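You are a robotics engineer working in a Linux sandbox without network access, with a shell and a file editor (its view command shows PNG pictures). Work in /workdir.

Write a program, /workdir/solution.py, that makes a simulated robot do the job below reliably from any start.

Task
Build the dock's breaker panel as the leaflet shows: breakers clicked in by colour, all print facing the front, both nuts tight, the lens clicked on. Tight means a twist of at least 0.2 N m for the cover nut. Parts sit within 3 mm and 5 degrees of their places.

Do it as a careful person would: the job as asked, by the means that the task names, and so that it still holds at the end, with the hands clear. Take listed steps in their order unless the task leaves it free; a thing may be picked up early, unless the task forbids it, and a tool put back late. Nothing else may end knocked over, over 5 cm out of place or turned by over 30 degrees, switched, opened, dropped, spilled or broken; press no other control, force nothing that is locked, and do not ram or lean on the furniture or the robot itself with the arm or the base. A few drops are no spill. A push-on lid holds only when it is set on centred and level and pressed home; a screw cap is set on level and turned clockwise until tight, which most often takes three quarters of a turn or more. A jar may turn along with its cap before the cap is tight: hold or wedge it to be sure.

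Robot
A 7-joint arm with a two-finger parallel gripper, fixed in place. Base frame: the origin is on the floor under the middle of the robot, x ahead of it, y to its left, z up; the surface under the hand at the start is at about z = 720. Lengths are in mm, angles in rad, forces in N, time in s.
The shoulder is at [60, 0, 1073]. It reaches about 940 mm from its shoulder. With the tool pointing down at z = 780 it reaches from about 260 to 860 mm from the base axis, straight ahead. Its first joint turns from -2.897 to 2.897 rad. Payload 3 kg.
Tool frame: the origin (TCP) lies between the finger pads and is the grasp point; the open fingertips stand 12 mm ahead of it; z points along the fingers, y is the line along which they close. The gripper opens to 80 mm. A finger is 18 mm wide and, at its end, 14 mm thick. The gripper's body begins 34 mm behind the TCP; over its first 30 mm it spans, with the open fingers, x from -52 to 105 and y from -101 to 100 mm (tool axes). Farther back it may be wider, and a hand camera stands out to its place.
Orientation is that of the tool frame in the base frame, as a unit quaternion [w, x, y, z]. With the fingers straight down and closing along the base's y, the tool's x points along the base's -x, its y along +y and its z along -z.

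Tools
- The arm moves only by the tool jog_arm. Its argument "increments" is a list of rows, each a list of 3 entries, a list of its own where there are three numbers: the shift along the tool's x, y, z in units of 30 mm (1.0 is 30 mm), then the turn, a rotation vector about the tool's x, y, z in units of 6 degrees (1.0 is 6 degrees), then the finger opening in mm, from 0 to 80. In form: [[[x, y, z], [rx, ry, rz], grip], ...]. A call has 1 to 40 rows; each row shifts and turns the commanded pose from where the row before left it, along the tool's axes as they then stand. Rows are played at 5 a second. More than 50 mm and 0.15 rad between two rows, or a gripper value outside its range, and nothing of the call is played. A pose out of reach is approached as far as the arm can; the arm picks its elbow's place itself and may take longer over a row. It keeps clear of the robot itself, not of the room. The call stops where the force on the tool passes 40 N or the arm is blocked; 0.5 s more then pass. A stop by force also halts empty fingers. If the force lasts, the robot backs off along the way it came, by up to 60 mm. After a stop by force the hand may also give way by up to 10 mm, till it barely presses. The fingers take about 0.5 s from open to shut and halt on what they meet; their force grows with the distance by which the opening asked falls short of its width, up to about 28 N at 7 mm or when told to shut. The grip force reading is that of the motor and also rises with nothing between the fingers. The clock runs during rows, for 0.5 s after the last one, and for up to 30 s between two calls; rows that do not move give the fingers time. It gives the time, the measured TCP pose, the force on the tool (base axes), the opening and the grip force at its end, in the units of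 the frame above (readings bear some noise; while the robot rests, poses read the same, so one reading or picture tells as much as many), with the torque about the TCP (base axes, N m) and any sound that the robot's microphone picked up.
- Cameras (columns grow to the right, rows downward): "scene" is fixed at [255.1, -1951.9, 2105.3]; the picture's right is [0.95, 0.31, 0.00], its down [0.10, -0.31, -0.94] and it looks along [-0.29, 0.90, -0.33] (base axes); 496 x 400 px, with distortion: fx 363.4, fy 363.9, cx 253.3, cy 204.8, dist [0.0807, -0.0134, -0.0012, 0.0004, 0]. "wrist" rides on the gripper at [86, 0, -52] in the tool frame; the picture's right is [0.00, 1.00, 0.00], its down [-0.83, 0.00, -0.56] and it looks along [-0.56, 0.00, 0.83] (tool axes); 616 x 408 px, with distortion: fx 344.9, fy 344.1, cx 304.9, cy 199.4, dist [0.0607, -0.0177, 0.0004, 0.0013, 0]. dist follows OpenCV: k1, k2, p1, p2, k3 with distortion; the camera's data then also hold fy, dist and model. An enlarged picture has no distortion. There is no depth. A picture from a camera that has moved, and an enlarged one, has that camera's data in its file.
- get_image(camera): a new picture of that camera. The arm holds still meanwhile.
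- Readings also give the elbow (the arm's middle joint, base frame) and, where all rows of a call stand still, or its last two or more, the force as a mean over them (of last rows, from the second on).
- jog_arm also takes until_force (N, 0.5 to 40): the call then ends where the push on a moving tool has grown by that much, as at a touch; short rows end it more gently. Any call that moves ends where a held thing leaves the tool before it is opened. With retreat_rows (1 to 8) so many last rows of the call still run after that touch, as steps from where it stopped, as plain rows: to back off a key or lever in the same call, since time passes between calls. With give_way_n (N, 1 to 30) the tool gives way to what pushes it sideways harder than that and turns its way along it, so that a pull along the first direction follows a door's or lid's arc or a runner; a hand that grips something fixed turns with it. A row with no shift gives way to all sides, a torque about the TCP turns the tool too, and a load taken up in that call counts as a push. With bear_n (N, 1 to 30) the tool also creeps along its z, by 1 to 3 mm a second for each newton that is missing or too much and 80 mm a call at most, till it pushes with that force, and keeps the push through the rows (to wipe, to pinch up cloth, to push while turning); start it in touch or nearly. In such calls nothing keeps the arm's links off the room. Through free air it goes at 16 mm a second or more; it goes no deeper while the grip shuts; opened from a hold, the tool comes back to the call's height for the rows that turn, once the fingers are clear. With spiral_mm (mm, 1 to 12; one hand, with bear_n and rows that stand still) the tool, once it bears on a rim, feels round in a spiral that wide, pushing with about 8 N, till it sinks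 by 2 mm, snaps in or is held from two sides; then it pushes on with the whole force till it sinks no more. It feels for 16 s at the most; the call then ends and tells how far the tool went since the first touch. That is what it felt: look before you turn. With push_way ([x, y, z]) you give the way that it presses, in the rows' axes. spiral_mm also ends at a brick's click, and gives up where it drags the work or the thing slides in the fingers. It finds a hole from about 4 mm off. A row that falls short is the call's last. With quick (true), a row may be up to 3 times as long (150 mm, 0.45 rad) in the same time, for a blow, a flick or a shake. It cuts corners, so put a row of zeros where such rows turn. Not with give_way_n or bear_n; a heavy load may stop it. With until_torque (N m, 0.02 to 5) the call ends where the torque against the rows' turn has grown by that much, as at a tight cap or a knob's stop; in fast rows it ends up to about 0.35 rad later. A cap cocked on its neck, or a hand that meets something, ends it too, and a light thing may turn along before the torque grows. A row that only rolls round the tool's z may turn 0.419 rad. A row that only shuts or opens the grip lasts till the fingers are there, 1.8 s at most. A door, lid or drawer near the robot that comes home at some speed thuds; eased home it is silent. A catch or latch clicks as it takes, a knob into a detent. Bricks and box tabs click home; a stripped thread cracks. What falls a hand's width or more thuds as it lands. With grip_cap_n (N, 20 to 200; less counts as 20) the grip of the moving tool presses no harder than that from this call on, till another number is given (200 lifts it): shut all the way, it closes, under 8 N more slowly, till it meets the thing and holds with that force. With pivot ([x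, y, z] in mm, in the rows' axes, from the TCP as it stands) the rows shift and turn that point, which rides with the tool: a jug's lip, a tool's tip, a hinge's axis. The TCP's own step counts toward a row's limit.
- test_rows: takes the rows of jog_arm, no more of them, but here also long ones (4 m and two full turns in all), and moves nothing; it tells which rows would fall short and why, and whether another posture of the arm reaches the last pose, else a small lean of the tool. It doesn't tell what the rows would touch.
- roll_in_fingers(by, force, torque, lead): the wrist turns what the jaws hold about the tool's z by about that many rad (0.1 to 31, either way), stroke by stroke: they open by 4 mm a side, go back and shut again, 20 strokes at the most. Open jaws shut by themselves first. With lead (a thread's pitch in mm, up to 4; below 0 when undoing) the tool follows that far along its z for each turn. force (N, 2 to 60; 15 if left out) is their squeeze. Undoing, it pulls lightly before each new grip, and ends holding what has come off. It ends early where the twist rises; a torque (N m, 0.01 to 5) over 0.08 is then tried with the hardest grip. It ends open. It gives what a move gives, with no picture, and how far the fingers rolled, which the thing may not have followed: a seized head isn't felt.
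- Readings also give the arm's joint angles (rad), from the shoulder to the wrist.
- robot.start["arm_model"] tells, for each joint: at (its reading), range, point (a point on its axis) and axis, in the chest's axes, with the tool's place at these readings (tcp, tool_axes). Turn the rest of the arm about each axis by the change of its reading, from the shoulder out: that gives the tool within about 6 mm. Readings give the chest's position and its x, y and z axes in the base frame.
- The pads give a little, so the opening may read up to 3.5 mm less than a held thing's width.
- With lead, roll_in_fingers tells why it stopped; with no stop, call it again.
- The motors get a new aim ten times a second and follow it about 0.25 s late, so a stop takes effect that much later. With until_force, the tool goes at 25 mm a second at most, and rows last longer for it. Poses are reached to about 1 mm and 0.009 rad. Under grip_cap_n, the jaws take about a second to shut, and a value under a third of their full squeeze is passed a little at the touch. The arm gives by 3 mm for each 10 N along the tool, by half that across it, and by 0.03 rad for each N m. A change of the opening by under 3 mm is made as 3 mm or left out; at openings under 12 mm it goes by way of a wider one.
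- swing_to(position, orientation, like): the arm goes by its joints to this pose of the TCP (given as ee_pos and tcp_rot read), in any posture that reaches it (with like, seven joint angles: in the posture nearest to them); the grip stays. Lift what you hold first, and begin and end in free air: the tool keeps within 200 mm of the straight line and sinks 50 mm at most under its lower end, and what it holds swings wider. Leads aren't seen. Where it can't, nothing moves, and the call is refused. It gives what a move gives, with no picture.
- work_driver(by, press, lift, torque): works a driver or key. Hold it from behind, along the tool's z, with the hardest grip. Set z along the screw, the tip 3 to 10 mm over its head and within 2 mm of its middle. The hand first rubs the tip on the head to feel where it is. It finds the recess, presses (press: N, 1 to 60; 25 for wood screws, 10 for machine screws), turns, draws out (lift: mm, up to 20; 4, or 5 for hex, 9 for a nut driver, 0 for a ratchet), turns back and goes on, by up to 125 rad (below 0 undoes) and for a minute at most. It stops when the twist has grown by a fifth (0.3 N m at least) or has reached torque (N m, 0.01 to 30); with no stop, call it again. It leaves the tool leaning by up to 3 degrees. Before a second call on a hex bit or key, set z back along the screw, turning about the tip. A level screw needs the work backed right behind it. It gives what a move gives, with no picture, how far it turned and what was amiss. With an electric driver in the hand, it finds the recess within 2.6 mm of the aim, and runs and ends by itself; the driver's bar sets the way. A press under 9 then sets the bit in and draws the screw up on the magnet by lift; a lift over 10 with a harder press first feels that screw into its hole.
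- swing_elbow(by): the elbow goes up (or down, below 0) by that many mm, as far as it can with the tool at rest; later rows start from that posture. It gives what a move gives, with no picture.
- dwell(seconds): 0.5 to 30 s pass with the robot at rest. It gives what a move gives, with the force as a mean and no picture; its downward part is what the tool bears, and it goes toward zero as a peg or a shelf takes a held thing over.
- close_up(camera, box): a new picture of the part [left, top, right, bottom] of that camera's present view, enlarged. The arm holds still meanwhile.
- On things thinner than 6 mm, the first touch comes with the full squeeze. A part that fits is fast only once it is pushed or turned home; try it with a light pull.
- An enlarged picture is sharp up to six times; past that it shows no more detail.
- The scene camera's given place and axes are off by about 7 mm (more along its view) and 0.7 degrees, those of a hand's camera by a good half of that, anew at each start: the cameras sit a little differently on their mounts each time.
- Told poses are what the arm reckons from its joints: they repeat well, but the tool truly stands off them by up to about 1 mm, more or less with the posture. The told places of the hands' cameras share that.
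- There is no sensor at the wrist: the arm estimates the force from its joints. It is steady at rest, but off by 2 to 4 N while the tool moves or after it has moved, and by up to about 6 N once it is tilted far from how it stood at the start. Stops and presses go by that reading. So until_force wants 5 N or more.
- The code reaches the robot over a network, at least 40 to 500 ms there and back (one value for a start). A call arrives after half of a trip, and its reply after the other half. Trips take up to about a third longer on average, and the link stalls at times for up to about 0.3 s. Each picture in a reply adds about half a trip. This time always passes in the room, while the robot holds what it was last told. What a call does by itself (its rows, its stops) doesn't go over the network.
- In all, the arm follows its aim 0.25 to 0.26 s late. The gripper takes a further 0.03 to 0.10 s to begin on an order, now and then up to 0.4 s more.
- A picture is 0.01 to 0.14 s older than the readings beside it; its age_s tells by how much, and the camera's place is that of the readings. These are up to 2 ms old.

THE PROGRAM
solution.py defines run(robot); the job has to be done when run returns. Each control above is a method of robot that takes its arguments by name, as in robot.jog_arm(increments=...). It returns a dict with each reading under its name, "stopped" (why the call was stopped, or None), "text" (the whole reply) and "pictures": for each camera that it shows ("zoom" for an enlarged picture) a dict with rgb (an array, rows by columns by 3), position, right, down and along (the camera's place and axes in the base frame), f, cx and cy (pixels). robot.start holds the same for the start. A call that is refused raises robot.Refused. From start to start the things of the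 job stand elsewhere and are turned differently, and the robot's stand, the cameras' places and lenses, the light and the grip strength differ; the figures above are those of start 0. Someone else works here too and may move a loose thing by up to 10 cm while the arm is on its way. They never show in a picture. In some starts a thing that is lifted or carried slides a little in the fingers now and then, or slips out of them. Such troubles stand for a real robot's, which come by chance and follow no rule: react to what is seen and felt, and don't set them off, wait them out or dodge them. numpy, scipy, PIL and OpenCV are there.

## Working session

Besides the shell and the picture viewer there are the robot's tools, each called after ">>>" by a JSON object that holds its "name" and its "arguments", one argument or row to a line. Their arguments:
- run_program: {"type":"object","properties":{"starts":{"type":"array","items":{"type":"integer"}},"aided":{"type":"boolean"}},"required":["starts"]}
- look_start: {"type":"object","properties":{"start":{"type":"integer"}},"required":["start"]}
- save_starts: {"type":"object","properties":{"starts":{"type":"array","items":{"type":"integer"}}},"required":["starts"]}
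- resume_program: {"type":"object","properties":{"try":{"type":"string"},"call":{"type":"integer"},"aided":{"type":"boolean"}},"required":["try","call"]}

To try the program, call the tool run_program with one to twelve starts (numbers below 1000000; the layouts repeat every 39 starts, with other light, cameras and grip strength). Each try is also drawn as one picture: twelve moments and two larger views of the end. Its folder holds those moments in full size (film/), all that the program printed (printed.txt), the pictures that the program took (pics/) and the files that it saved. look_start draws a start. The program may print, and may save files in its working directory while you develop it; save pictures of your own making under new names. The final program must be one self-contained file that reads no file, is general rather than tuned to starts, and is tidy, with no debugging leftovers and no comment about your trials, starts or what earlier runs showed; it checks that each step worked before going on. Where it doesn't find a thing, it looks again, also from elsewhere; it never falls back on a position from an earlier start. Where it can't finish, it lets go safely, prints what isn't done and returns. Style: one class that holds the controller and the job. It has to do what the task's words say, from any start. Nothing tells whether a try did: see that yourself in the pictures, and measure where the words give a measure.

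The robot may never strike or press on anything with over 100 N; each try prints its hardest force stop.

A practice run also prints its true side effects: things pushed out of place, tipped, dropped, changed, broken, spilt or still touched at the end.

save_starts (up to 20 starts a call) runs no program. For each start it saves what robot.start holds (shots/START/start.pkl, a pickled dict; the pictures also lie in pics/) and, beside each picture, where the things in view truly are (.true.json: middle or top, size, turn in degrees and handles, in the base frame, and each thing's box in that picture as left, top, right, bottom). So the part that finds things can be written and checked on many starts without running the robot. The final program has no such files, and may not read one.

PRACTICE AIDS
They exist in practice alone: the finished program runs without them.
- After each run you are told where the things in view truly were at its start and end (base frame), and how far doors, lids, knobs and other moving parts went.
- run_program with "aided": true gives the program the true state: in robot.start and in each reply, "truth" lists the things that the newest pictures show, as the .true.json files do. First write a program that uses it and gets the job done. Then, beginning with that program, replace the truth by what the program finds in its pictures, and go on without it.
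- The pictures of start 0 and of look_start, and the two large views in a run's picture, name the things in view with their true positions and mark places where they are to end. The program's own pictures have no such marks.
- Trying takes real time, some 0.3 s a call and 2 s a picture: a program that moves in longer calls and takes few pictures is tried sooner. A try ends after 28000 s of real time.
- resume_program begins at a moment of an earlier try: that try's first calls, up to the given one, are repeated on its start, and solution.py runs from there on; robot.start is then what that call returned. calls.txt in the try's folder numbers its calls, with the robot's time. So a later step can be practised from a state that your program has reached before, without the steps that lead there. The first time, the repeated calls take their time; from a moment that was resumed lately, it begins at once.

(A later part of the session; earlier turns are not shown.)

```bash
cd /workdir/dev; cat src/c_vision.py
```

```text
# ----------------------------------------------------------------- vision

# Paints as log(red / green), log(blue / green) and log(brightness): middle and spread.
PAINTS = {
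    'red': ((1.05, -0.15, 4.8), (0.30, 0.22, 0.7)),
    'yellow': ((0.15, -1.25, 5.1), (0.14, 0.40, 0.7)),
    'blue': ((-0.55, 0.65, 4.8), (0.28, 0.25, 0.7)),
    'green': ((-0.62, -0.45, 4.7), (0.22, 0.18, 0.7)),
    'orange': ((0.60, -1.10, 5.3), (0.18, 0.45, 0.6)),
    'copper': ((0.46, -0.38, 5.1), (0.20, 0.18, 0.6)),
    'brass': ((0.22, -0.72, 5.1), (0.15, 0.24, 0.6)),
    'steel': ((0.07, -0.05, 5.0), (0.08, 0.11, 0.5)),
    'white': ((0.03, -0.04, 5.3), (0.07, 0.08, 0.3)),
    'grey': ((0.00, 0.00, 4.9), (0.06, 0.08, 0.45)),
    'dark': ((0.02, 0.00, 3.6), (0.13, 0.14, 0.5)),
    'wood': ((0.18, -0.29, 5.0), (0.07, 0.09, 0.5)),
    'table': ((-0.14, -0.07, 4.7), (0.06, 0.07, 0.5)),
}
PAINT_INDEX = {paint: k for k, paint in enumerate(PAINTS)}

View = namedtuple('View', 'told focal centre colours image clear paints grain')
Sighting = namedtuple('Sighting', 'view points planes weights')
Aspect = namedtuple('Aspect', 'side spots layers edges tangents')
TRIES = 200000
SIDES = unit(np.array([way for way in np.ndindex(5, 5, 5) if {0, 4} & set(way)]) - 2.0)


def make_view(picture, distance, cast):
    """Prepares a picture of things at about that distance, taken with that colour cast.

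    clear marks the pixels that count, paints tells how much each
    pixel looks like each paint, and grain gives the way that edges run.
    """
    axes = np.array([picture[name] for name in ('right', 'down', 'along')]).T
    rgb = np.asarray(picture['rgb'], np.float32)[..., :3]
    image = cv2.GaussianBlur(16 * np.sqrt(rgb + 4), (0, 0), 0.8)
    logs = np.log(cv2.GaussianBlur(rgb, (0, 0), 0.8) + 10)
    colours = np.dstack([logs[..., 0] - logs[..., 1], logs[..., 2] - logs[..., 1], logs.max(2)])
    likeness = np.dstack([
        np.exp(-0.5 * np.square((colours - np.float32(np.add(middle, cast))) / np.float32(spread)).sum(2))
        for middle, spread in PAINTS.values()])
    paints = likeness / (likeness + likeness[..., -2:].sum(2, keepdims=True) + 0.06)
    dy, dx = np.gradient(image, axis=(0, 1))
    grain = np.dstack([(dy * dy - dx * dx).sum(2), -2 * (dx * dy).sum(2)])
    grain /= (dx * dx + dy * dy).sum(2, keepdims=True) + 25
    blur = max(1.0, 1.2 * picture['f'] / distance)
    return View(pose(picture['position'], Rotation.from_matrix(axes).as_matrix()), float(picture['f']),
                np.float32([picture['cx'], picture['cy']]), colours, image,
                np.pad(np.ones(np.subtract(rgb.shape[:2], 4), np.uint8), 2), paints,
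                cv2.GaussianBlur(grain, (0, 0), blur) * max(1.0, 0.7 * blur))


def mask_out(view, corners, margin):
    """Marks a convex body, given in the camera's frame, as hiding what lies behind it."""
    around = margin * np.array([[1, 0, 0], [-1, 0, 0], [0, 1, 0], [0, -1, 0]])
    outline = pixels(view, (corners[:, None] + around).reshape(-1, 3))
    cv2.fillConvexPoly(view.clear, cv2.convexHull(np.int32(np.clip(outline, -9000, 9000))), 0)


def pixels(view, points):
    """Where points, given in the camera's frame, show in the picture."""
    return points[..., :2] * (view.focal / np.maximum(points[..., 2:], 1)) + view.centre


def lookup(image, places, *layer):
    rows = np.clip(places[..., 1] + 0.5, 0, image.shape[0] - 1).astype(np.intp)
    columns = np.clip(places[..., 0] + 0.5, 0, image.shape[1] - 1).astype(np.intp)
    return image[(rows, columns, *layer)]


def nearest_edges(view, places, normals, reach):
    """The offset along each normal to a clear edge nearby, and how clear it is (0 to 1)."""
    offsets = np.arange(-int(reach) - 3, int(reach) + 4)
    line = places[:, None] + offsets[:, None] * normals[:, None]
    across = (normals[:, ::-1] * (1, -1))[:, None]
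    profile = sum(cv2.remap(view.image, np.float32(line + side * across), None, cv2.INTER_LINEAR,
                            borderMode=cv2.BORDER_REPLICATE) for side in (-1.5, 0, 1.5)) / 3
    slope = np.linalg.norm(profile[:, 2:] - profile[:, :-2], axis=2) / 2
    before, here, after, offsets = slope[:, :-2], slope[:, 1:-1], slope[:, 2:], offsets[2:-2]
    clarity = np.where((here >= before) & (here > after) & (here > 1.5), here / (here + 4), 0)
    best = np.arange(len(places)), (clarity * np.exp(-(offsets / reach) ** 2)).argmax(1)
    bend = np.minimum((before - 2 * here + after)[best], -1e-3)
    return offsets[best[1]] + np.clip((before - after)[best] / (2 * bend), -1, 1), clarity[best]


def in_sight(view, mount, form, frame, points, others):
    """Which points of a shape neither it, nor the fingers, nor other things hide."""
    camera = view.told @ mount
    seen = lookup(view.clear, pixels(view, carry(inverse(camera) @ frame, points))) > 0
    for other, place in [(form, frame), *others]:
        local = inverse(place)
        seen[seen] = ~hidden(other.solids, carry(local @ frame, points[seen]), (local @ camera)[:3, 3])
    return seen


def edges_in_sight(view, mount, form, frame, others):
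    eye = (inverse(frame) @ view.told @ mount)[:3, 3]
    facing = np.einsum('nfk,nk->nf', form.flanks, eye - form.edges)
    return (facing.prod(1) <= 0) & in_sight(view, mount, form, frame, form.edges, others)


def sight(view, mount, form, frame, shown, reach):
    """Matches a shape's edges to the picture's: each point should lie in a plane through the eye."""
    local = inverse(view.told @ mount) @ frame
    points = form.edges[shown]
    if not len(points):
        return Sighting(view, points, points, np.zeros(0))
    seen = carry(local, points)
    places = pixels(view, seen)
    along = unit(pixels(view, carry(local, points + 0.1 * form.tangents[shown])) - places)
    normals = along[:, ::-1] * (1, -1)
    reach = max(1.5, reach * view.focal / np.median(seen[:, 2]))
    offsets, clarity = nearest_edges(view, places, normals, reach)
    rays = (places + offsets[:, None] * normals - view.centre) / view.focal
    return Sighting(view, points, unit(np.c_[normals, -(normals * rays).sum(1)]), clarity)


def misses(sighting, mount, frame):
    return (carry(inverse(sighting.view.told @ mount) @ frame, sighting.points) * sighting.planes).sum(1)


def adjust(sightings, mount, frame, axes, play, moved, scale):
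    """One robust least-squares step of a thing's pose and of the camera's mount.

    The thing shifts along and turns about the given axes; play holds how far
    each of the twelve values may be off (mm and degrees), moved their steps so far.
    """
    stiffness = (np.maximum(play, 1e-4) * np.tile(np.repeat([1, np.pi / 180], 3), 2)) ** -2.0
    matrix, pull = np.diag(stiffness), stiffness * moved
    for sighting in sightings:
        camera, planes = sighting.view.told @ mount, sighting.planes
        miss = misses(sighting, mount, frame)
        turned = planes @ (inverse(axes) @ camera)[:3, :3].T
        slopes = np.c_[turned, np.cross(carry(inverse(axes) @ frame, sighting.points), turned), -planes,
                       -np.cross(carry(inverse(camera) @ frame, sighting.points), planes)]
        weights = sighting.weights / (1 + (miss / scale) ** 2) * 1000 / max(len(miss), 100)
        matrix += slopes.T @ (slopes * weights[:, None])
        pull += slopes.T @ (miss * weights)
    step = -np.linalg.solve(matrix, pull)
    return mount @ nudge(step[6:]), axes @ nudge(step[:6]) @ inverse(axes) @ frame, moved + step


def fit(views, mount, form, frame, play, reaches, others=(), axes=None):
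    """Draws a shape onto the edges in the pictures, looking for them ever nearer."""
    if axes is None:
        axes = pose(carry(frame, form.corners).mean(0))
    play, moved = np.r_[play, np.zeros(12 - len(play))], np.zeros(12)
    for k, reach in enumerate(reaches):
        if k in (0, len(reaches) - 2):
            shown = [edges_in_sight(view, mount, form, frame, others) for view in views]
        sightings = [sight(view, mount, form, frame, mask, reach) for view, mask in zip(views, shown)]
        for _ in range(2):
            mount, frame, moved = adjust(sightings, mount, frame, axes, play, moved, reach / 4)
    return frame, mount


def runs_along(view, places, along):
    """How well the picture's edges at some places run along some unit vectors, from -1 to 1."""
    grain, x, y = lookup(view.grain, places), along[..., 0], along[..., 1]
    return grain[..., 0] * (x * x - y * y) + grain[..., 1] * 2 * x * y


def edge_matches(view, mount, form, frame, others):
    """For each edge point in sight: the axis that it runs along, its weight, and how well it is matched."""
    local, shown = inverse(view.told @ mount) @ frame, edges_in_sight(view, mount, form, frame, others)
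    points, tangents = form.edges[shown], form.tangents[shown]
    sighting, places = sight(view, mount, form, frame, shown, 1), pixels(view, carry(local, points))
    along = unit(pixels(view, carry(local, points + 0.1 * tangents)) - places)
    slack = max(0.5, 0.8 * local[2, 3] / view.focal)
    match = (np.minimum(1.5 * sighting.weights, 1) * np.exp(-(misses(sighting, mount, frame) / slack) ** 2)
             * np.clip(runs_along(view, places, along) + 0.6, 0, 1))
    end_on = (tangents * unit(inverse(local)[:3, 3] - points)).sum(1)
    return np.abs(tangents).argmax(1), 1 - end_on ** 2, match


def paint_matches(view, mount, form, frame, others):
    """For each spot in sight: its paint, its weight, and how well it is matched."""
    local = inverse(view.told @ mount) @ frame
    shown = (unit(inverse(local)[:3, 3] - form.spots) * form.normals).sum(1) > 0.25
    shown[shown] = in_sight(view, mount, form, frame, form.spots[shown], others)
    layers = np.array([PAINT_INDEX[paint] for paint in form.paints[shown]], int)
    return (layers, 0.2 + np.maximum(form.normals[shown] @ frame[2, :3], 0),
            lookup(view.paints, pixels(view, carry(local, form.spots[shown])), layers))


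def agreement(views, mount, form, frame, others=()):
    """How well the pictures bear out a shape's edges and paints at a pose, from 0 to 1.

    Both are averaged in groups, so that small features tell beside large ones.
    """
    score = 1.0
    for matches, power in ((edge_matches, 1), (paint_matches, 0.5)):
        groups, weights, values = map(np.concatenate, zip(
            *(matches(view, mount, form, frame, others) for view in views)))
        if len(groups) < 25 * power:
            return 0.0
        sizes = np.bincount(groups, weights)
        means = (np.bincount(groups, weights * values) + 0.1 * sizes + 0.2) / (1.1 * sizes + 1)
        score *= np.exp(power * np.average(np.log(means), weights=np.sqrt(sizes)))
    return score


def without(view, mount, things):
    """A view in which the pixels of known things don't count."""
    view = view._replace(clear=view.clear.copy())
    for form, frame in things:
        mask_out(view, carry(inverse(view.told @ mount) @ frame, form.corners), 0)
    return view


def unexplained(view, mount, board, things):
    """A view in which the paints and edges of known things, and all behind the board, count less."""
    camera, (rows, columns) = inverse(board) @ view.told @ mount, np.indices(view.clear.shape)
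    rays = np.dstack([(np.dstack([columns, rows]) - view.centre) / view.focal, np.ones_like(rows)])
    unknown = np.uint8(rays @ camera[:3, :3].T @ (0, camera[2, 3], LEAFLET_Y - camera[1, 3]) < 0)
    odds = view.paints / (1 - view.paints) * unknown[..., None]
    known, things = np.zeros((len(PAINTS), *unknown.shape), np.uint8), [(BOARD, board), *things]
    for k, (form, frame) in enumerate(things):
        local, others = inverse(view.told @ mount) @ frame, things[:k] + things[k + 1:]
        shown = in_sight(view, mount, form, frame, form.spots, others)
        radius = int(4.5 * view.focal / max(local[2, 3], 100))
        for paint, place in zip(form.paints[shown], np.int32(pixels(view, carry(local, form.spots[shown])))):
            cv2.circle(known[PAINT_INDEX[paint]], place.tolist(), radius, 1, -1)
        strokes = form.edges[:, None] + form.tangents[:, None] * [[-2], [2]]
        shown = edges_in_sight(view, mount, form, frame, others)
        cv2.polylines(unknown, np.int32(pixels(view, carry(local, strokes[shown]))), False, 0, 5)
    paints = odds / (odds + 1 + (odds * np.moveaxis(known, 0, 2)).sum(2, keepdims=True))
    return view._replace(paints=paints, grain=view.grain * unknown[..., None])


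def evenly(mask, count):
    indices = np.flatnonzero(mask)
    return np.random.default_rng(0).permutation(indices)[:count]


def aspect(form, side):
    """Some of the spots and edge points of a shape that show from a side."""
    shown = (form.normals @ side > 0.3) & ~hidden(form.solids, form.spots, 1e4 * side)
    spots = np.concatenate([evenly(shown & (form.paints == paint), 2 + int(np.sqrt(count)))
                            for paint, count in zip(*np.unique(form.paints[shown], return_counts=True))])
    edges = evenly((np.abs(form.tangents @ side) < 0.8) & ((form.flanks @ side).prod(1) <= 0)
                   & ~hidden(form.solids, form.edges, 1e4 * side), 60)
    return Aspect(side, np.float32(form.spots[spots]), [PAINT_INDEX[paint] for paint in form.paints[spots]],
                  np.float32(form.edges[edges]), np.float32(form.tangents[edges]))


def rough_scores(views, mount, aspects, frames):
    """A quick score of many poses, from the paints and edges of the aspect that faces each view."""
    sums, sides = np.zeros((4, len(frames))), np.array([one.side for one in aspects])
    for view in views:
        local, size = np.float32(inverse(view.told @ mount) @ frames), np.array(view.clear.shape[::-1])
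        near = (np.abs(pixels(view, local[:, :3, 3]) / size - 0.5) < 0.6).all(1)
        facing = (local[:, None, :3, 3] @ local[:, :3, :3])[:, 0] @ sides.T
        facing = np.where(near, facing.argmin(1), -1)
        for k, one in enumerate(aspects):
            some = np.flatnonzero(facing == k)
            places = pixels(view, carry(local[some], one.spots))
            clear = lookup(view.clear, places)
            sums[:2, some] += (clear * lookup(view.paints, places, one.layers)).mean(1), clear.mean(1)
            places = pixels(view, carry(local[some], one.edges))
            along = unit(pixels(view, carry(local[some], one.edges + one.tangents)) - places)
            clear = lookup(view.clear, places)
            sums[2:, some] += (clear * runs_along(view, places, along)).mean(1), clear.mean(1)
    return sums[0] / (sums[1] + 0.2) * (0.25 + sums[2] / (sums[3] + 0.2))


def likeness_at(views, mount, paint, points):
    """How much the views make it seem that a paint is at each point."""
    sums = np.zeros((2, len(points)))
    for view in views:
        places = pixels(view, carry(inverse(view.told @ mount), points))
        likeness = cv2.blur(np.ascontiguousarray(view.paints[..., PAINT_INDEX[paint]]), (5, 5))
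        sums += lookup(view.clear, places) * np.array([lookup(likeness, places), np.ones(len(points))])
    return sums[0] / (sums[1] + 0.2)


def swarm(part, frames, rate, level):
    """Lets a swarm of poses drift toward better rates. Gives the best few that differ.

    The poses are those of the part's patch. A level swarm only shifts and turns in the plane.
    """
    random, origin = np.random.default_rng(0), shift(*-np.array(part.patch))
    radius = np.linalg.norm(part.shape.corners - part.patch, axis=1).mean()
    play = np.r_[0.7, 0.7, 0.7 * (not level), np.array([not level, not level, 1]) / radius]
    size, quota = (250, 20) if level else (1500, 6)
    for spread in (3, 2, 1.2, 0.7, 0) if level else (4, 3, 2.5, 2, 1.5, 1, 0.7, 0):
        frames = frames[np.argsort(-in_batches(rate, frames @ origin, 16000))[:20 * size]]
        kinds = np.int32(np.c_[frames[:, :3, 3] / 25, frames[:, :3, 0], frames[:, :3, 2]].round())
        counters = defaultdict(itertools.count)
        frames = frames[[next(counters[kind.tobytes()]) < quota for kind in kinds]][:size]
        if spread:
            moved = np.repeat(frames, 20, 0)
            steps = nudge(random.normal(size=(len(moved), 6)) * play * spread)
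            frames = np.r_[frames, pose(moved[:, :3, 3] + steps[:, :3, 3], (steps @ moved)[:, :3, :3])]
    found = []
    for frame in frames @ origin:
        gaps = [gap_between(frame, nearest_twin(part, other, frame)) for other in found]
        if len(found) < 10 and all(far > 8 or turned > 20 for far, turned in gaps) \
                and sum(far < 60 for far, _ in gaps) < (3 if level else 6):
            found.append(frame)
    return found


def rests_on(views, mount, part, ground, rest):
    """A few likely poses of a part that rests in the given way on one of the ground points."""
    lying, aspects = resting(part.shape, rest) @ shift(*part.patch), [aspect(part.shape, rest[2, :3])]
    points = ground + lying[2, 3] * UP
    likeness = likeness_at(views, mount, part.paint, points)
    points = points[evenly(likeness > max(0.12, 0.4 * likeness.max(initial=0)), 500)]
    if not len(points):
        return []
    step = min(15.0, 800 / np.ptp(part.shape.corners[:, :2], axis=0).max())
    period = part.period if rest is UPRIGHT else 360
    yaws = np.array([turn('z', yaw) @ rest for yaw in np.arange(0, period, step)])
    frames = pose(points[:, None], yaws[:, :3, :3]).reshape(-1, 4, 4)
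    return swarm(part, frames, lambda frames: rough_scores(views, mount, aspects, frames), level=True)


def tumbles_over(views, mount, part, ground, chart, hint):
    """A few likely poses of a part that lies anyhow over the ground points, most likely near the hint."""
    random, aspects = np.random.default_rng(0), [aspect(part.shape, side) for side in SIDES]
    points = np.concatenate([ground + height * UP for height in range(4, 75, 5)])
    points = points[points[:, 2] < height_at(chart, points, WIDE) + 35]
    odds = likeness_at(views, mount, part.paint, points) ** 4 + 1e-9
    turns = Rotation.random(TRIES, random_state=0).as_matrix()
    turns = turns[turns[:, 2, 2] > (-1 if len(part.rests) > 1 else 0.9)]
    frames = pose(random.choice(points, TRIES, p=odds / odds.sum()), random.choice(turns, TRIES))
    if hint is not None:
        odds *= np.exp(-np.linalg.norm((points - (hint @ shift(*part.patch))[:3, 3])[:, :2], axis=1) / 10)
        turns = Rotation.from_rotvec(random.normal(0, 0.35, (TRIES, 3))).as_matrix() @ hint[:3, :3]
        frames = np.r_[frames, pose(random.choice(points, TRIES, p=odds / odds.sum()), turns)]
    found = swarm(part, frames, lambda frames: rough_scores(views, mount, aspects, frames)
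                  * bearable(chart, part.shape, frames), level=False)
    middle = shift(*middle_of(part.shape, UPRIGHT))
    rolls = [middle @ turn('x', roll) @ inverse(middle) for roll in (0, 90, 180, 270)]
    return [frame @ roll for frame in found for roll in rolls]


def bearable(chart, form, frames):
    """How well poses agree with the map, from 0 to 1: things neither sink into others nor float."""
    some = evenly(form.normals[:, 2] > -0.5, 60)
    points = carry(np.float32(frames), np.float32(form.spots[some] - 3 * form.normals[some]))
    sunk = (points[..., 2] < height_at(chart, points)).mean(-1)
    afloat = (points[..., 2] - height_at(chart, points, ROOMY)).min(-1)
    return np.exp(-3 * np.maximum(sunk - 0.05, 0) - np.maximum(afloat - 8, 0) / 15)


# How far a fit may shift (mm) and turn (degrees) a thing, and how well a find must score.
LEVEL, LEANING = (9, 9, 0.3, 0.2, 0.2, 20), (9, 9, 6, 12, 12, 20)
GONE, FAINT, FOUND, SURE, PLAIN = 0.18, 0.25, 0.32, 0.45, 0.55


def best_of(finds):
    return max(finds, key=lambda find: find[0], default=(0.0, None))


def settle(views, mount, part, frame, others, chart):
    """Fits a resting part, level or leaning and either way round. Gives its score and pose.

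    A lean is hardly believed where the map shows nothing to lean on.
    """
    form = part.shape
    level, _ = fit(views, mount, form, frame, LEVEL, (4, 3, 2, 1.2, 0.8), others)
    leaning, _ = fit(views, mount, form, level, LEANING, (4, 3, 3, 2, 2, 1.2, 0.8), others)
    even = chart and np.ptp(height_at(chart, carry(level, form.spots), ROOMY)) < 1
    _, frame = best_of([(agreement(views, mount, form, level, others), level),
                        ((0.7 if even else 0.9) * agreement(views, mount, form, leaning, others), leaning)])
    twins = [fit(views, mount, form, frame @ turn('z', flip), LEVEL, (1.2, 0.8), others)[0]
             for flip in (0, 180)[:1 + (part.period == 360)]]
    return best_of((agreement(views, mount, form, twin, others), twin) for twin in twins)


def locate(views, mount, part, ground, others=(), chart=None, hint=None, anyhow=False):
    """The best score and pose of a part that rests on the ground points, or lies anyhow over them."""
    def weighed(frame):
        score, frame = settle(views, mount, part, frame, others, chart)
        return score * (bearable(chart, part.shape, frame) if chart else 1), frame

    def merit(find):
        expected = hint is not None and find is finds[0]
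        return find[0] * 1.1 ** expected * 0.87 ** turns_to_stand(part, find[1])

    def best_few(frames, play):
        frames = [fit(views, mount, part.shape, frame, play, (4, 2.5, 1.5), others)[0] for frame in frames]
        frames.sort(key=lambda frame: -agreement(views, mount, part.shape, frame, others)
                    * (bearable(chart, part.shape, frame) if chart else 1))
        return [weighed(frame) for frame in frames[:2]]

    finds = [] if hint is None else [weighed(hint)]
    if best_of(finds)[0] > PLAIN:
        return finds[0]
    if anyhow:
        unknown = [unexplained(view, mount, chart.frame, others) for view in views]
        finds += best_few(tumbles_over(unknown, mount, part, ground, chart, hint), LEANING)
        for steps in np.random.default_rng(0).normal(0, [1.5] * 3 + [0.12] * 3, (2, 16, 6)):
            patch = max(finds, key=merit)[1] @ shift(*part.patch)
            finds += best_few(patch @ nudge(steps) @ inverse(shift(*part.patch)), LEANING)
        return max(finds, key=merit)
    unknown = [without(view, mount, others) for view in views]
    for rest, _ in part.rests:
        finds += best_few(rests_on(unknown, mount, part, ground, rest), LEVEL if chart else LEANING)
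        if max(map(merit, finds), default=0) > (PLAIN if rest is UPRIGHT else SURE):
            break
    return max(finds, key=merit, default=(0.0, None))


def locate_held(view, mount, part, tool, held, others):
    """The score and the pose in the tool's frame of a part that may have slid in the fingers.

    A swivel between the pads hardly shows, so it counts only where it fits much better.
    """
    finds, pads = [], tool @ shift(z=4)
    slides = [shift(x, 0, z) @ turn('y', angle) for z in (0, 5, 10) for x in (0, -6, 6)
              for angle in (0, -12, 12)]
    for slide, swivel in [(slides[0], 0.1)] + [(slide, 2) for slide in slides]:
        play = (2, 1, 2, 0.2, swivel, 0.3 if part.period > 90 else 0.1)
        frame, _ = fit([view], mount, part.shape, pads @ slide @ inverse(pads) @ tool @ held, play,
                       (3, 2, 1.2, 0.8, 0.5), others, pads)
        finds.append((agreement([view], mount, part.shape, frame, others), inverse(tool) @ frame))
        if len(finds) == 2 and best_of(finds)[0] > SURE:
            break
    return finds[0] if finds[0][0] > 0.8 * best_of(finds)[0] else best_of(finds)


def calibrate(views, form, frames):
    """The camera's mount and a thing's pose, from the poses that it seems to have in each view."""
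    mount, frame, moved = np.eye(4), frames[0], np.zeros(12)
    sightings = [sight(view, mount, form, own, edges_in_sight(view, mount, form, own, ()), 1)
                 for view, own in zip(views, frames)]
    play = np.array([30, 30, 8, 1, 1, 10, 8, 8, 8, 1, 1, 1])
    for scale in (20, 10, 3, 1, 0.5):
        mount, frame, moved = adjust(sightings, mount, frame, pose(frame[:3, 3]), play, moved, scale)
    level = shift(*frame[:2, 3], BOARD_Z) @ turn('z', yaw_of(frame))
    return fit(views, mount, form, level, (9, 9, 0.3, 0.05, 0.05, 5, 8, 8, 8, 1, 1, 1),
               (2, 1.5, 1, 0.8, 0.6))


def grid(frame, left, right, front, back, spacing):
    """Points over a rectangle in a frame's level plane."""
    x, y = np.meshgrid(np.arange(left, right, spacing), np.arange(front, back, spacing))
    return carry(frame, np.c_[x.ravel(), y.ravel(), np.zeros(x.size)])


def colour_cast(views, mount, form, frame):
    """The tint that the light and the camera give to the grey of a shape."""
    grey, tints = form.spots[(form.paints == 'grey') & (form.normals[:, 2] > 0.9)], []
    for view in views:
        shown = grey[in_sight(view, mount, form, frame, grey, ())]
        tints += list(lookup(view.colours, pixels(view, carry(inverse(view.told @ mount) @ frame, shown))))
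    return np.median(tints, 0) * (1, 1, 0)
```

```bash
cd /workdir/dev; cat src/d_arm.py src/e_plan.py; cat log.py drop2.py com.py
```

```text
# -------------------------------------------------------------------- arm

Arm = namedtuple('Arm', 'at limits points axes tool')


def make_arm(start):
    model, chest = start['arm_model'], pose(start['chest position'], np.array(start['chest axes']).T)
    tool = pose(model['tcp'], Rotation.from_matrix(np.array(model['tool_axes']).T).as_matrix())
    return Arm(np.array(model['at']), np.array(model['range']), carry(chest, np.array(model['point'])),
               unit(np.array(model['axis']) @ chest[:3, :3].T), chest @ tool)


def links(arm, joints):
    """For each row of joint angles: the tool's pose, and each joint's point and axis."""
    frames, points, axes = np.tile(np.eye(4), (len(joints), 1, 1)), [], []
    for angles, point, axis in zip((joints - arm.at).T, arm.points, arm.axes):
        points.append(carry(frames, point[None])[:, 0])
        axes.append(frames[:, :3, :3] @ axis)
        turns = Rotation.from_rotvec(np.outer(angles, axis)).as_matrix()
        frames = frames @ pose(point - turns @ point, turns)
    return frames @ arm.tool, np.stack(points, 1), np.stack(axes, 1)


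def postures(arm, tools):
    """Elbow-up joint angles for tool poses, and how far each is from a limit (rad; -1 out of reach)."""
    wrists = tools[:, :3, 3] - 210 * tools[:, :3, 2] - arm.points[0]
    middle, free = np.degrees(arm.limits[6].mean()), [0, 1, 3, 4, 5, 6]
    joints = np.tile([0, 0.3, 0, 1.9, 0, 1, 0], (len(tools), 1))
    joints[:, 0] = np.arctan2(wrists[:, 1], wrists[:, 0])
    joints[:, 6] = joints[:, 0] - np.arctan2(-tools[:, 0, 1], tools[:, 1, 1])
    for _ in range(20):
        now, points, axes = links(arm, joints)
        twist = Rotation.from_matrix(tools[:, :3, :3] @ np.swapaxes(now[:, :3, :3], 1, 2))
        miss = np.c_[tools[:, :3, 3] - now[:, :3, 3], 300 * twist.as_rotvec()]
        slopes = np.concatenate([np.cross(axes, now[:, None, :3, 3] - points), 300 * axes], 2)[:, free]
        step = np.linalg.solve(slopes @ np.swapaxes(slopes, 1, 2) + 200 * np.eye(6),
                               slopes @ miss[..., None])[..., 0]
        joints[:, free] += step / np.maximum(1, np.abs(step).max(1, keepdims=True) / 0.4)
    joints[:, 6] = np.radians(wrap(np.degrees(joints[:, 6]), middle))
    room = np.c_[joints - arm.limits[:, 0], arm.limits[:, 1] - joints, joints[:, [3, 5]] - (0.55, 0.1)]
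    return joints, np.where(np.linalg.norm(miss, axis=1) < 1, room.min(1), -1)


def rows_between(start, end, opening, stride=30.0, degrees=7.5):
    """Rows for jog_arm that lead the tool straight from one pose to another."""
    twist = Rotation.from_matrix(start[:3, :3].T @ end[:3, :3]).as_rotvec(degrees=True)
    way = start[:3, :3].T @ (end[:3, 3] - start[:3, 3])
    count = int(np.ceil(max(np.linalg.norm(way) / stride, np.linalg.norm(twist) / degrees, 1)))
    turned = Rotation.from_rotvec(np.outer(np.arange(count) / count, twist), degrees=True)
    return [[list(step / count / 30), list(twist / count / 6), float(opening)]
            for step in turned.inv().apply(way).reshape(-1, 3)]


# --------------------------------------------------------------- planning

REACH = np.array([640, 480])
SPOTS = [(x, y) for y in (-175, -200) for x in range(-400, 401, 80)]

# A map holds the height of whatever stands at each millimetre of the board's frame, in layers
# that leave ever more room round things.
Map = namedtuple('Map', 'frame layers')
MARGINS = SNUG, FAIR, ROOMY, WIDE = 0, 2, 5, 15


def make_map(board, things):
    """The map of the table, the board, the leaflet behind it and things (shape, pose) on them."""
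    x, y = np.meshgrid(*(np.arange(-far, far + 1, dtype=np.float32) for far in REACH))
    leaflet, unseen = (x < 70) * np.clip(1.5 * (y - LEAFLET_Y), 0, 280), 150 * (np.abs(x) > 540)
    heights = np.float32(TABLE_Z + leaflet + unseen)
    for form, frame in [(BOARD, board), *things]:
        local = shift(z=BOARD_Z) @ inverse(board) @ frame
        for body in form.solids:
            corners = carry(local, np.r_[body.low, body.high])
            cells = np.int32(np.round(corners[:, :2] + REACH))
            low, high = np.clip([cells.min(0), cells.max(0) + 1], 0, 2 * REACH)
            window, top = np.s_[low[1]:high[1], low[0]:high[0]], corners[:, 2].max()
            for a, b, c, d in (body.planes * (1, 1, 1, -1)) @ inverse(local):
                if 0.3 < c < 0.9999:
                    top = np.minimum(top, -(a * x[window] + b * y[window] + d) / c)
            if (high > low).all():
                outline = cv2.convexHull(np.int32(cells - low))
                inside = cv2.fillConvexPoly(np.zeros_like(x[window]), outline, 1)
                heights[window] = np.maximum(heights[window], inside * top)
    return Map(board, {margin: cv2.dilate(heights, np.ones((2 * margin + 1,) * 2, np.uint8))
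                       for margin in MARGINS})


def height_at(chart, points, margin=SNUG):
    local = inverse(chart.frame)
    return lookup(chart.layers[margin], points[..., :2] @ local[:2, :2].T + local[:2, 3] + REACH)


def outline_points(solids, spacing):
    form = shape(solids, spacing)
    return np.float32(np.r_[form.edges, form.spots, form.corners])


FINGER_POINTS = outline_points(finger_solids(0.01), 3.5)
HAND_POINTS = outline_points(hand_solids(), 7)


def hand_points(opening):
    spread = np.outer(np.sign(FINGER_POINTS[:, 1]), (0, opening / 2, 0))
    return np.float32(np.r_[FINGER_POINTS + spread, HAND_POINTS])


def headroom(chart, frames, points, margin):
    """For each pose: how far the points that ride with it stay above the map."""
    def least(some):
        placed = carry(np.float32(some), np.float32(points))
        return (placed[..., 2] - height_at(chart, placed, margin)).min(-1)

    return least(frames) if frames.ndim == 2 else in_batches(least, frames, 100)


def hand_costs(chart, tools, openings):
    """What speaks against the open hand at each of these poses; infinite where it doesn't fit."""
    costs = np.where((tools[:, 2, 2] < -0.5) & (np.abs(tools[:, 2, 1]) < 0.4), tilt_of(tools) / 15, np.inf)
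    for opening in np.unique(openings):
        some, points = np.isfinite(costs) & (openings == opening), hand_points(opening)
        fair, roomy = (headroom(chart, tools[some], points, margin) for margin in (FAIR, ROOMY))
        costs[some] += np.where(fair > 1.5, 0.5 * np.maximum(3 - fair, 0) + 1.0 * (roomy < 1.5), np.inf)
    return costs


def grasp_costs(chart, arm, tools, openings):
    costs = hand_costs(chart, tools, openings)
    some = np.isfinite(costs)
    costs[some] += reach_costs(arm, tools[some]) + reach_costs(arm, shift(z=100) @ tools[some])
    return costs


def reach_costs(arm, tools):
    if not len(tools):
        return np.zeros(0)
    room = postures(arm, tools)[1]
    return np.where(room > 0.08, 5 * np.maximum(0.3 - room, 0), np.inf)


def seat_costs(chart, arm, tools, widths):
    """What speaks against the shut hand at each of these poses in the case."""
    room = np.array([headroom(chart, tool, hand_points(width), SNUG) for tool, width in zip(tools, widths)])
    costs = tilt_of(tools) / 10 + reach_costs(arm, tools) + reach_costs(arm, shift(z=80) @ tools)
    return np.where(room > 0.5, costs, np.inf)


# A move takes a part to a goal. Its kind is 'seat' (into the case), 'rest' (onto a spot of the
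# table) or, for a part that none of its grasps reaches, 'fish' or 'drag'.
Move = namedtuple('Move', 'pick hold opening width goal kind')
# A load is a part in the fingers: its pose in the tool's frame, and the pose it was taken from.
Load = namedtuple('Load', 'name held width origin')


def plan(arm, board, things, case, part, frame, whims=0.0, tight=False):
    """The next move that brings a part nearer to its seat with one of its grasps, or None.

    whims shuffle the ranking of the grasps; tight lets the fingers pass close by things.
    """
    chart, bare = make_map(board, [*things, (part.shape, frame)]), make_map(board, things)
    grasps = part.grasps._replace(openings=part.grasps.openings - 6 * tight)
    if tight:
        chart.layers[FAIR] = chart.layers[SNUG]
    costs = grasps.costs + whims + grasp_costs(chart, arm, frame @ grasps.picks, grasps.openings)
    moves = []
    usable = np.flatnonzero(np.isfinite(costs) & grasps.seating)
    for seat in seats_of(part, case) if len(usable) else []:
        totals = costs[usable] + seat_costs(bare, arm, seat @ grasps.holds[usable], grasps.widths[usable])
        best = usable[totals.argmin()]
        moves.append((totals.min(), Move(*(field[best] for field in grasps[:4]), seat, 'seat')))
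    total, move = min(moves, key=lambda item: item[0], default=(np.inf, None))
    if np.isfinite(total):
        return move
    here = carry(inverse(board), middle_of(part.shape, frame)[None])[0, :2]
    on_spot = np.linalg.norm(np.array(SPOTS) - here, axis=1).min() < 6
    for turns in range(turns_to_stand(part, frame) if on_spot else 3):
        rests = [rest @ flip for rest, count in part.rests if count == turns
                 for flip in (np.eye(4), turn('z', 180))[:1 + (turns == 1)]]
        for move in set_downs(arm, bare, part, frame, rests, grasps._replace(costs=costs))[:8]:
            if plan(arm, board, things, case, part, move.goal):
                return move
    return None


def table_spots(board):
    return np.array([board @ shift(*spot, TABLE_Z - BOARD_Z) @ turn('z', yaw)
                     for spot in SPOTS for yaw in range(0, 360, 30)])


def set_downs(arm, chart, part, frame, rests, grasps):
    """Moves that put a part on a free spot of the table in one of the given ways, the best first."""
    spots = table_spots(chart.frame)
    spot_costs = 3 * np.minimum(*(reach_costs(arm, spots @ shift(z=30) @ FINGERS_DOWN @ turn('z', flip))
                                  for flip in (0, 180)))
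    spot_costs += distances(spots, frame) / 1000
    usable, found = np.flatnonzero(np.isfinite(grasps.costs)), []
    for rest in rests:
        goals = spots @ resting(part.shape, rest)
        free = headroom(chart, goals, part.shape.edges, WIDE) > -1
        alone = chart.frame @ shift(0, -320, TABLE_Z - BOARD_Z) @ resting(part.shape, rest)
        costs = grasps.costs[usable] + hand_costs(make_map(chart.frame, [(part.shape, alone)]),
                                                  alone @ grasps.holds[usable], grasps.openings[usable])
        for k in np.argsort(costs)[:min(6, np.isfinite(costs).sum())]:
            pick, hold, opening, width = (field[usable[k]] for field in grasps[:4])
            totals = costs[k] + spot_costs[free] + grasp_costs(chart, arm, goals[free] @ hold,
                                                               np.full(free.sum(), opening))
            found += [(total, Move(pick, hold, opening, width, goal, 'rest'))
                      for total, goal in zip(totals, goals[free]) if np.isfinite(total)]
    moves = []
    for _, move in sorted(found, key=lambda item: item[0]):
        if all(gap_between(move.goal, other.goal)[1] > 10 for other in moves):
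            moves.append(move)
    return moves


def random_hands(part, frame, random):
    """Tool poses at random spots of a part, pointing roughly down."""
    turns = Rotation.from_euler('ZYX', random.normal(0, (400, 15, 6), (4000, 3)), degrees=True)
    places = random.choice(carry(frame, part.shape.spots), len(turns))
    return pose(places + np.outer(random.random(len(turns)), 10 * UP), turns.as_matrix()) @ FINGERS_DOWN


def plan_fishing(arm, board, things, part, frame, random):
    """A move that pinches a part anyhow, where the fingers find room, and lays it on a free spot."""
    chart, bare = make_map(board, [*things, (part.shape, frame)]), make_map(board, things)
    chart.layers[FAIR] = chart.layers[SNUG]
    local = inverse(random_hands(part, frame, random)) @ frame
    x, y, z = np.moveaxis(carry(local, part.shape.spots), 2, 0)
    between, facing = (np.abs(x) < 9) & (z < 12), local[:, 1, :3] @ part.shape.normals.T
    ends, square = {}, 1.0
    for side in (-1, 1):
        ends[side] = np.where(between, side * y, -99).max(1)
        touched = between & (np.abs(z - 1) < 9) & (side * y > ends[side][:, None] - 2)
        square = np.minimum(square, (side * facing * touched).sum(1) / (touched.sum(1) + 1))
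    picks = inverse(local) @ pose(np.outer(ends[1] - ends[-1], (0, 0.5, 0)))
    openings = 2 * np.ceil((ends[1] + ends[-1]) / 2) + 4
    costs = np.linalg.norm(picks[:, :3, 3] - middle_of(part.shape, UPRIGHT), axis=1) / 15 - 15 * square
    usable = np.flatnonzero((square > 0.5) & (openings <= 80))
    costs = costs[usable] + grasp_costs(chart, arm, frame @ picks[usable], openings[usable])
    if not np.isfinite(costs).any():
        return None
    pick, opening = picks[usable[costs.argmin()]], openings[usable[costs.argmin()]]
    points = np.r_[part.shape.edges, carry(pick, hand_points(opening))]
    goals = table_spots(board) @ resting(part.shape, pose(axes=frame[:3, :3]))
    goals = shift(z=TABLE_Z - carry(goals[0], points)[:, 2].min()) @ goals
    costs = reach_costs(arm, goals @ pick) + distances(goals, frame) / 300 + random.random(len(goals))
    costs[headroom(bare, goals, points, WIDE) < -1] = np.inf
    return Move(pick, pick, opening, 12, goals[costs.argmin()], 'fish') if costs.min() < np.inf else None


def plan_drag(arm, board, things, part, frame, random):
    """A move in which the shut fingers bear on a part and drag it a little toward more room."""
    chart, bare = make_map(board, [*things, (part.shape, frame)]), make_map(board, things)
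    tools, points = random_hands(part, frame, random), hand_points(0)
    tools[:, 2, 3] -= headroom(chart, tools, points, SNUG)
    ways = pose(25 * unit(random.normal(size=(len(tools), 3)) * (1, 1, 0)))
    costs = tilt_of(tools) / 30 + distances(tools, pose(middle_of(part.shape, frame))) / 30
    for share, margin, weight in ((0, SNUG, 0), (0.3, SNUG, 30), (0.6, SNUG, 20), (1, WIDE, 10)):
        step = pose(share * ways[:, :3, 3])
        spots = carry(step @ frame, part.shape.spots[::5])
        costs += weight * (height_at(bare, spots, margin) > spots[..., 2] + 2).mean(1)
        costs[headroom(bare, step @ tools, points, FAIR) < 3] = np.inf
    best = np.argsort(costs)[:200]
    costs = costs[best] + reach_costs(arm, tools[best]) + reach_costs(arm, shift(z=100) @ tools[best])
    pick, goal = inverse(frame) @ tools[best[costs.argmin()]], ways[best[costs.argmin()]] @ frame
    return Move(pick, pick, 0, 0, goal, 'drag') if costs.min() < np.inf else None


# ================================================= development only
import resource as _rs, pickle as _pk, time as _tm, traceback as _tb
np.set_printoptions(precision=2, suppress=True, linewidth=200)
_L = open('log.txt', 'w'); _S = dict(depth=0, views=0, b=None)
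def _log(*a):
    print('  ' * _S['depth'] + ' '.join(map(str, a)), file=_L, flush=True)
def _vec(T): return np.r_[T[:3, 3], Rotation.from_matrix(T[:3, :3]).as_rotvec(degrees=True)]
def _loc(T):
    b = _S['b']
    if T is None: return None
    L = inverse(b.board) @ T if b.board is not None else T
    return '(%.1f %.1f %.1f y%.1f t%.1f)' % (*L[:3, 3], yaw_of(L), np.degrees(np.arccos(np.clip(L[2, 2], -1, 1))))
def _short(x):
    if isinstance(x, Move): return 'Move(w%.0f o%.0f seat=%s goal%s)' % (x.width, x.opening, x.kind, _loc(x.goal))
    if isinstance(x, np.ndarray) and x.shape == (4, 4): return _loc(x)
    if isinstance(x, (str, bool, int, float, type(None), np.bool_)): return str(x)[:60]
    return ''
def _wrap(name):
    f = getattr(PanelBuilder, name)
    def g(self, *a, **k):
        _S['b'] = self; _log(name, *map(_short, a), 't=%.0f' % self.reply['t'], 'cpu=%.0f' % _tm.process_time(), 'MB=%.0f' % (_rs.getrusage(0).ru_maxrss / 1e3)); _S['depth'] += 1
        try: r = f(self, *a, **k)
        except (InterruptedError, RuntimeError) as e: _log('!!!', name, e); raise
        finally: _S['depth'] -= 1
        if r is not None and not isinstance(r, list): _log('  ->', name, _short(r))
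        return r
    setattr(PanelBuilder, name, g)
for _n in 'find_case search inspect next_move pick drag release set_down insert approach enter tighten install'.split(): _wrap(_n)
_read = PanelBuilder.read
def _read2(self, reply):
    r = reply.get('stopped'); _S['b'] = self
    try: return _read(self, reply)
    finally:
        if r or reply.get('heard'): _log('!', (r or '').split('; the commanded')[0][:130].replace('the force on the tool changed by as much as was asked', 'touch'), reply.get('heard', ''), _loc(self.tool), 'op', self.opening, reply.get('the tool went since the first touch', ''), reply.get('fingers rolled', ''))
PanelBuilder.read = _read2
_look = PanelBuilder.look
def _look2(self, distance):
    v = _look(self, distance); _S['views'] += 1; _S['last'] = v
    rgb = _S.pop('pic')
    _pk.dump(dict(picture=dict(rgb, rgb=cv2.imencode('.png', rgb['rgb'])[1]), distance=distance, cast=self.cast, tool=self.tool, opening=self.opening, mount=self.mount, places=dict(self.places), board=self.board,
                  carried=self.load and self.load.name, held=self.load and self.load.held, to_do=list(self.to_do), truth=_S.pop('truth', None)), open('v%03d.pkl' % _S['views'], 'wb'))
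    return v
PanelBuilder.look = _look2
_mv = make_view
def make_view(picture, distance, cast):
    _S['pic'] = picture; return _mv(picture, distance, cast)
_locate = locate
def locate(views, mount, part, ground, others=(), chart=None, hint=None, anyhow=False):
    s, T = _locate(views, mount, part, ground, others, chart, hint, anyhow); b = _S['b']
    n = [k for k, p in b.parts.items() if p is part]
    _log('v%d' % _S['views'], 'locate', n[0] + ' ANYHOW' * anyhow, '%.2f' % s, _loc(T), '' if hint is None or T is None else 'moved %.1f %.0f' % gap_between(nearest_twin(part, T, hint), hint)); return s, T
_lh = locate_held
def locate_held(view, mount, part, tool, held, others):
    s, H = _lh(view, mount, part, tool, held, others); P = shift(z=4)
    _log('v%d' % _S['views'], 'held %.2f' % s, _vec(inverse(P) @ H @ inverse(held) @ P)); return s, H
_tc = PanelBuilder.track_case
def _tc2(self, view):
    r = _tc(self, view); C = self.places['case']
    o = self.things('case') + ([(self.parts[self.load.name].shape, self.tool @ self.load.held)] if self.load else [])
    _log('v%d' % _S['views'], 'case %.2f' % agreement([view], self.mount, self.parts['case'].shape, C, o), _loc(C), r); return r
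PanelBuilder.track_case = _tc2
_rv = PanelBuilder.review
def _rv2(self, views):
    d = set(self.doubts); _rv(self, views)
    for n in set(self.doubts) - d: _log('v%d' % _S['views'], '!!! doubt', n, '%.2f' % agreement(views, self.mount, self.parts[n].shape, self.places[n], self.things(n)))
PanelBuilder.review = _rv2
_ho = PanelBuilder.height_over
def _ho2(self, seat):
    h = _ho(self, seat); m = '  over ' + str(_vec(inverse(self.places['case'] @ seat) @ self.tool @ self.load.held))
    if m != _S.get('m') and h < 20: _log(m)
    _S['m'] = m; return h
PanelBuilder.height_over = _ho2
_is = PanelBuilder.check
def _is2(self, name):
    _is(self, name); p = self.parts[name]; S = self.places['case'] @ p.seat; off = inverse(S) @ nearest_twin(p, self.places[name], S)
    _log('  off seat', _vec(off), 'lift %.1f' % (carry(off, p.shape.corners) - p.shape.corners)[:, 2].max(), '%.2f' % agreement([_S['last']], self.mount, p.shape, self.places[name], self.things(name)))
PanelBuilder.check = _is2
_cal = calibrate
def calibrate(views, form, frames):
    F, m = _cal(views, form, frames); _log('calibrate', len(views), _vec(m), F[:3, 3], yaw_of(F), 'cast', _S['b'].cast); return F, m
def run(robot):
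    try: PanelBuilder(robot).build()
    except Exception: _log(_tb.format_exc()); print(_tb.format_exc()[-600:])

# ---- stress harness: cover, nuts and lens only
_R = dict(rng=np.random.default_rng(), n={})
_N = {'cover': 1, 'front nut': 2, 'back nut': 2, 'lens': 3}
_sw = PanelBuilder.swing
def _sw2(self, target, joints):
    r = _R['rng']
    if self.load and _R.get('on') and _R['n'].get(self.load.name, 0) < _N[self.load.name]:
        _R['n'][self.load.name] = _R['n'].get(self.load.name, 0) + 1; f = np.clip(r.uniform(-.1, 1.2), 0.01, 1); last = np.array(joints); first = np.array(self.reply['joint angles'])
        _sw(self, links(self.arm, (first + f * (last - first))[None])[0][0], first + f * (last - first))
        d = unit(self.tool[:3, :3].T @ ((target[:3, 3] - self.tool[:3, 3]) * (1, 1, 0))) * r.uniform(0, .6) * (f < .9)
        _log('DROP', self.load.name, 'f=%.2f' % f, _loc(self.tool @ self.load.held)); w = min(80, self.load.width + 6)
        self.robot.jog_arm(increments=[[list(d), [0, 0, 0], 0], [list(d), [0, 0, 0], w], [list(d), [0, 0, 0], w], [list(d), [0, 0, 0], w]])
        self.robot.jog_arm(increments=[[[0, 0, 0], [0, 0, 0], w]] * 3)
        self.read(self.robot.jog_arm(increments=[[[0, 0, 0], [0, 0, 0], 0]]))
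    return _sw(self, target, joints)
PanelBuilder.swing = _sw2
_ins = PanelBuilder.insert
def _ins2(self, seat):
    _R['on'] = True
    try: _ins(self, seat)
    finally: _R['on'] = False
PanelBuilder.insert = _ins2
def _tight(self, name):
    self.snapped = True; self.parts[name] = self.parts[name]._replace(seat=self.parts[name].seat @ shift(z=6))
PanelBuilder.tighten = _tight
_inst = PanelBuilder.install
def _inst2(self, name):
    if name not in _N:
        self.doubts.pop(name, None); return
    try: _inst(self, name)
    except RuntimeError as e: print('FAILED', name, e); self.leave()
PanelBuilder.install = _inst2
_nm = PanelBuilder.next_move
def _nm2(self, name, whim):
    if whim > 7: raise RuntimeError('too many mishaps')
    return _nm(self, name, whim)
PanelBuilder.next_move = _nm2
import pickle,glob,time,sys
exec(compile(''.join(open(f).read() for f in sorted(glob.glob('/workdir/dev/src/*.py'))),'/workdir/solution.py','exec'))
np.set_printoptions(precision=2,suppress=True,linewidth=200)
K=make_parts()
def undist(P):
    if 'dist' in P:
        K=np.array([[P['f'],0,P['cx']],[0,P['fy'],P['cy']],[0,0,1]]); K2=K.copy(); K2[1,1]=P['f']
        P=dict(P,rgb=cv2.undistort(P['rgb'],K,P['dist'],None,K2)); del P['dist']
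    return P
def vec(T): return np.r_[T[:3,3],Rotation.from_matrix(T[:3,:3]).as_rotvec(degrees=True)]
def overlay(v,mount,items,scale=1):
    im=np.clip((v.image/16)**2-4,0,255).astype('u1')[...,::-1].copy(); im[v.clear==0]//=2
    im=cv2.resize(im,None,fx=scale,fy=scale,interpolation=cv2.INTER_CUBIC)
    for form,T in items:
        m=edges_in_sight(v,mount,form,T,())
        for x,y in np.int32((pixels(v,carry(inverse(v.told@mount)@T,form.edges[m]))+.5)*scale): im[y,x]=(255,0,255)
    return im
```

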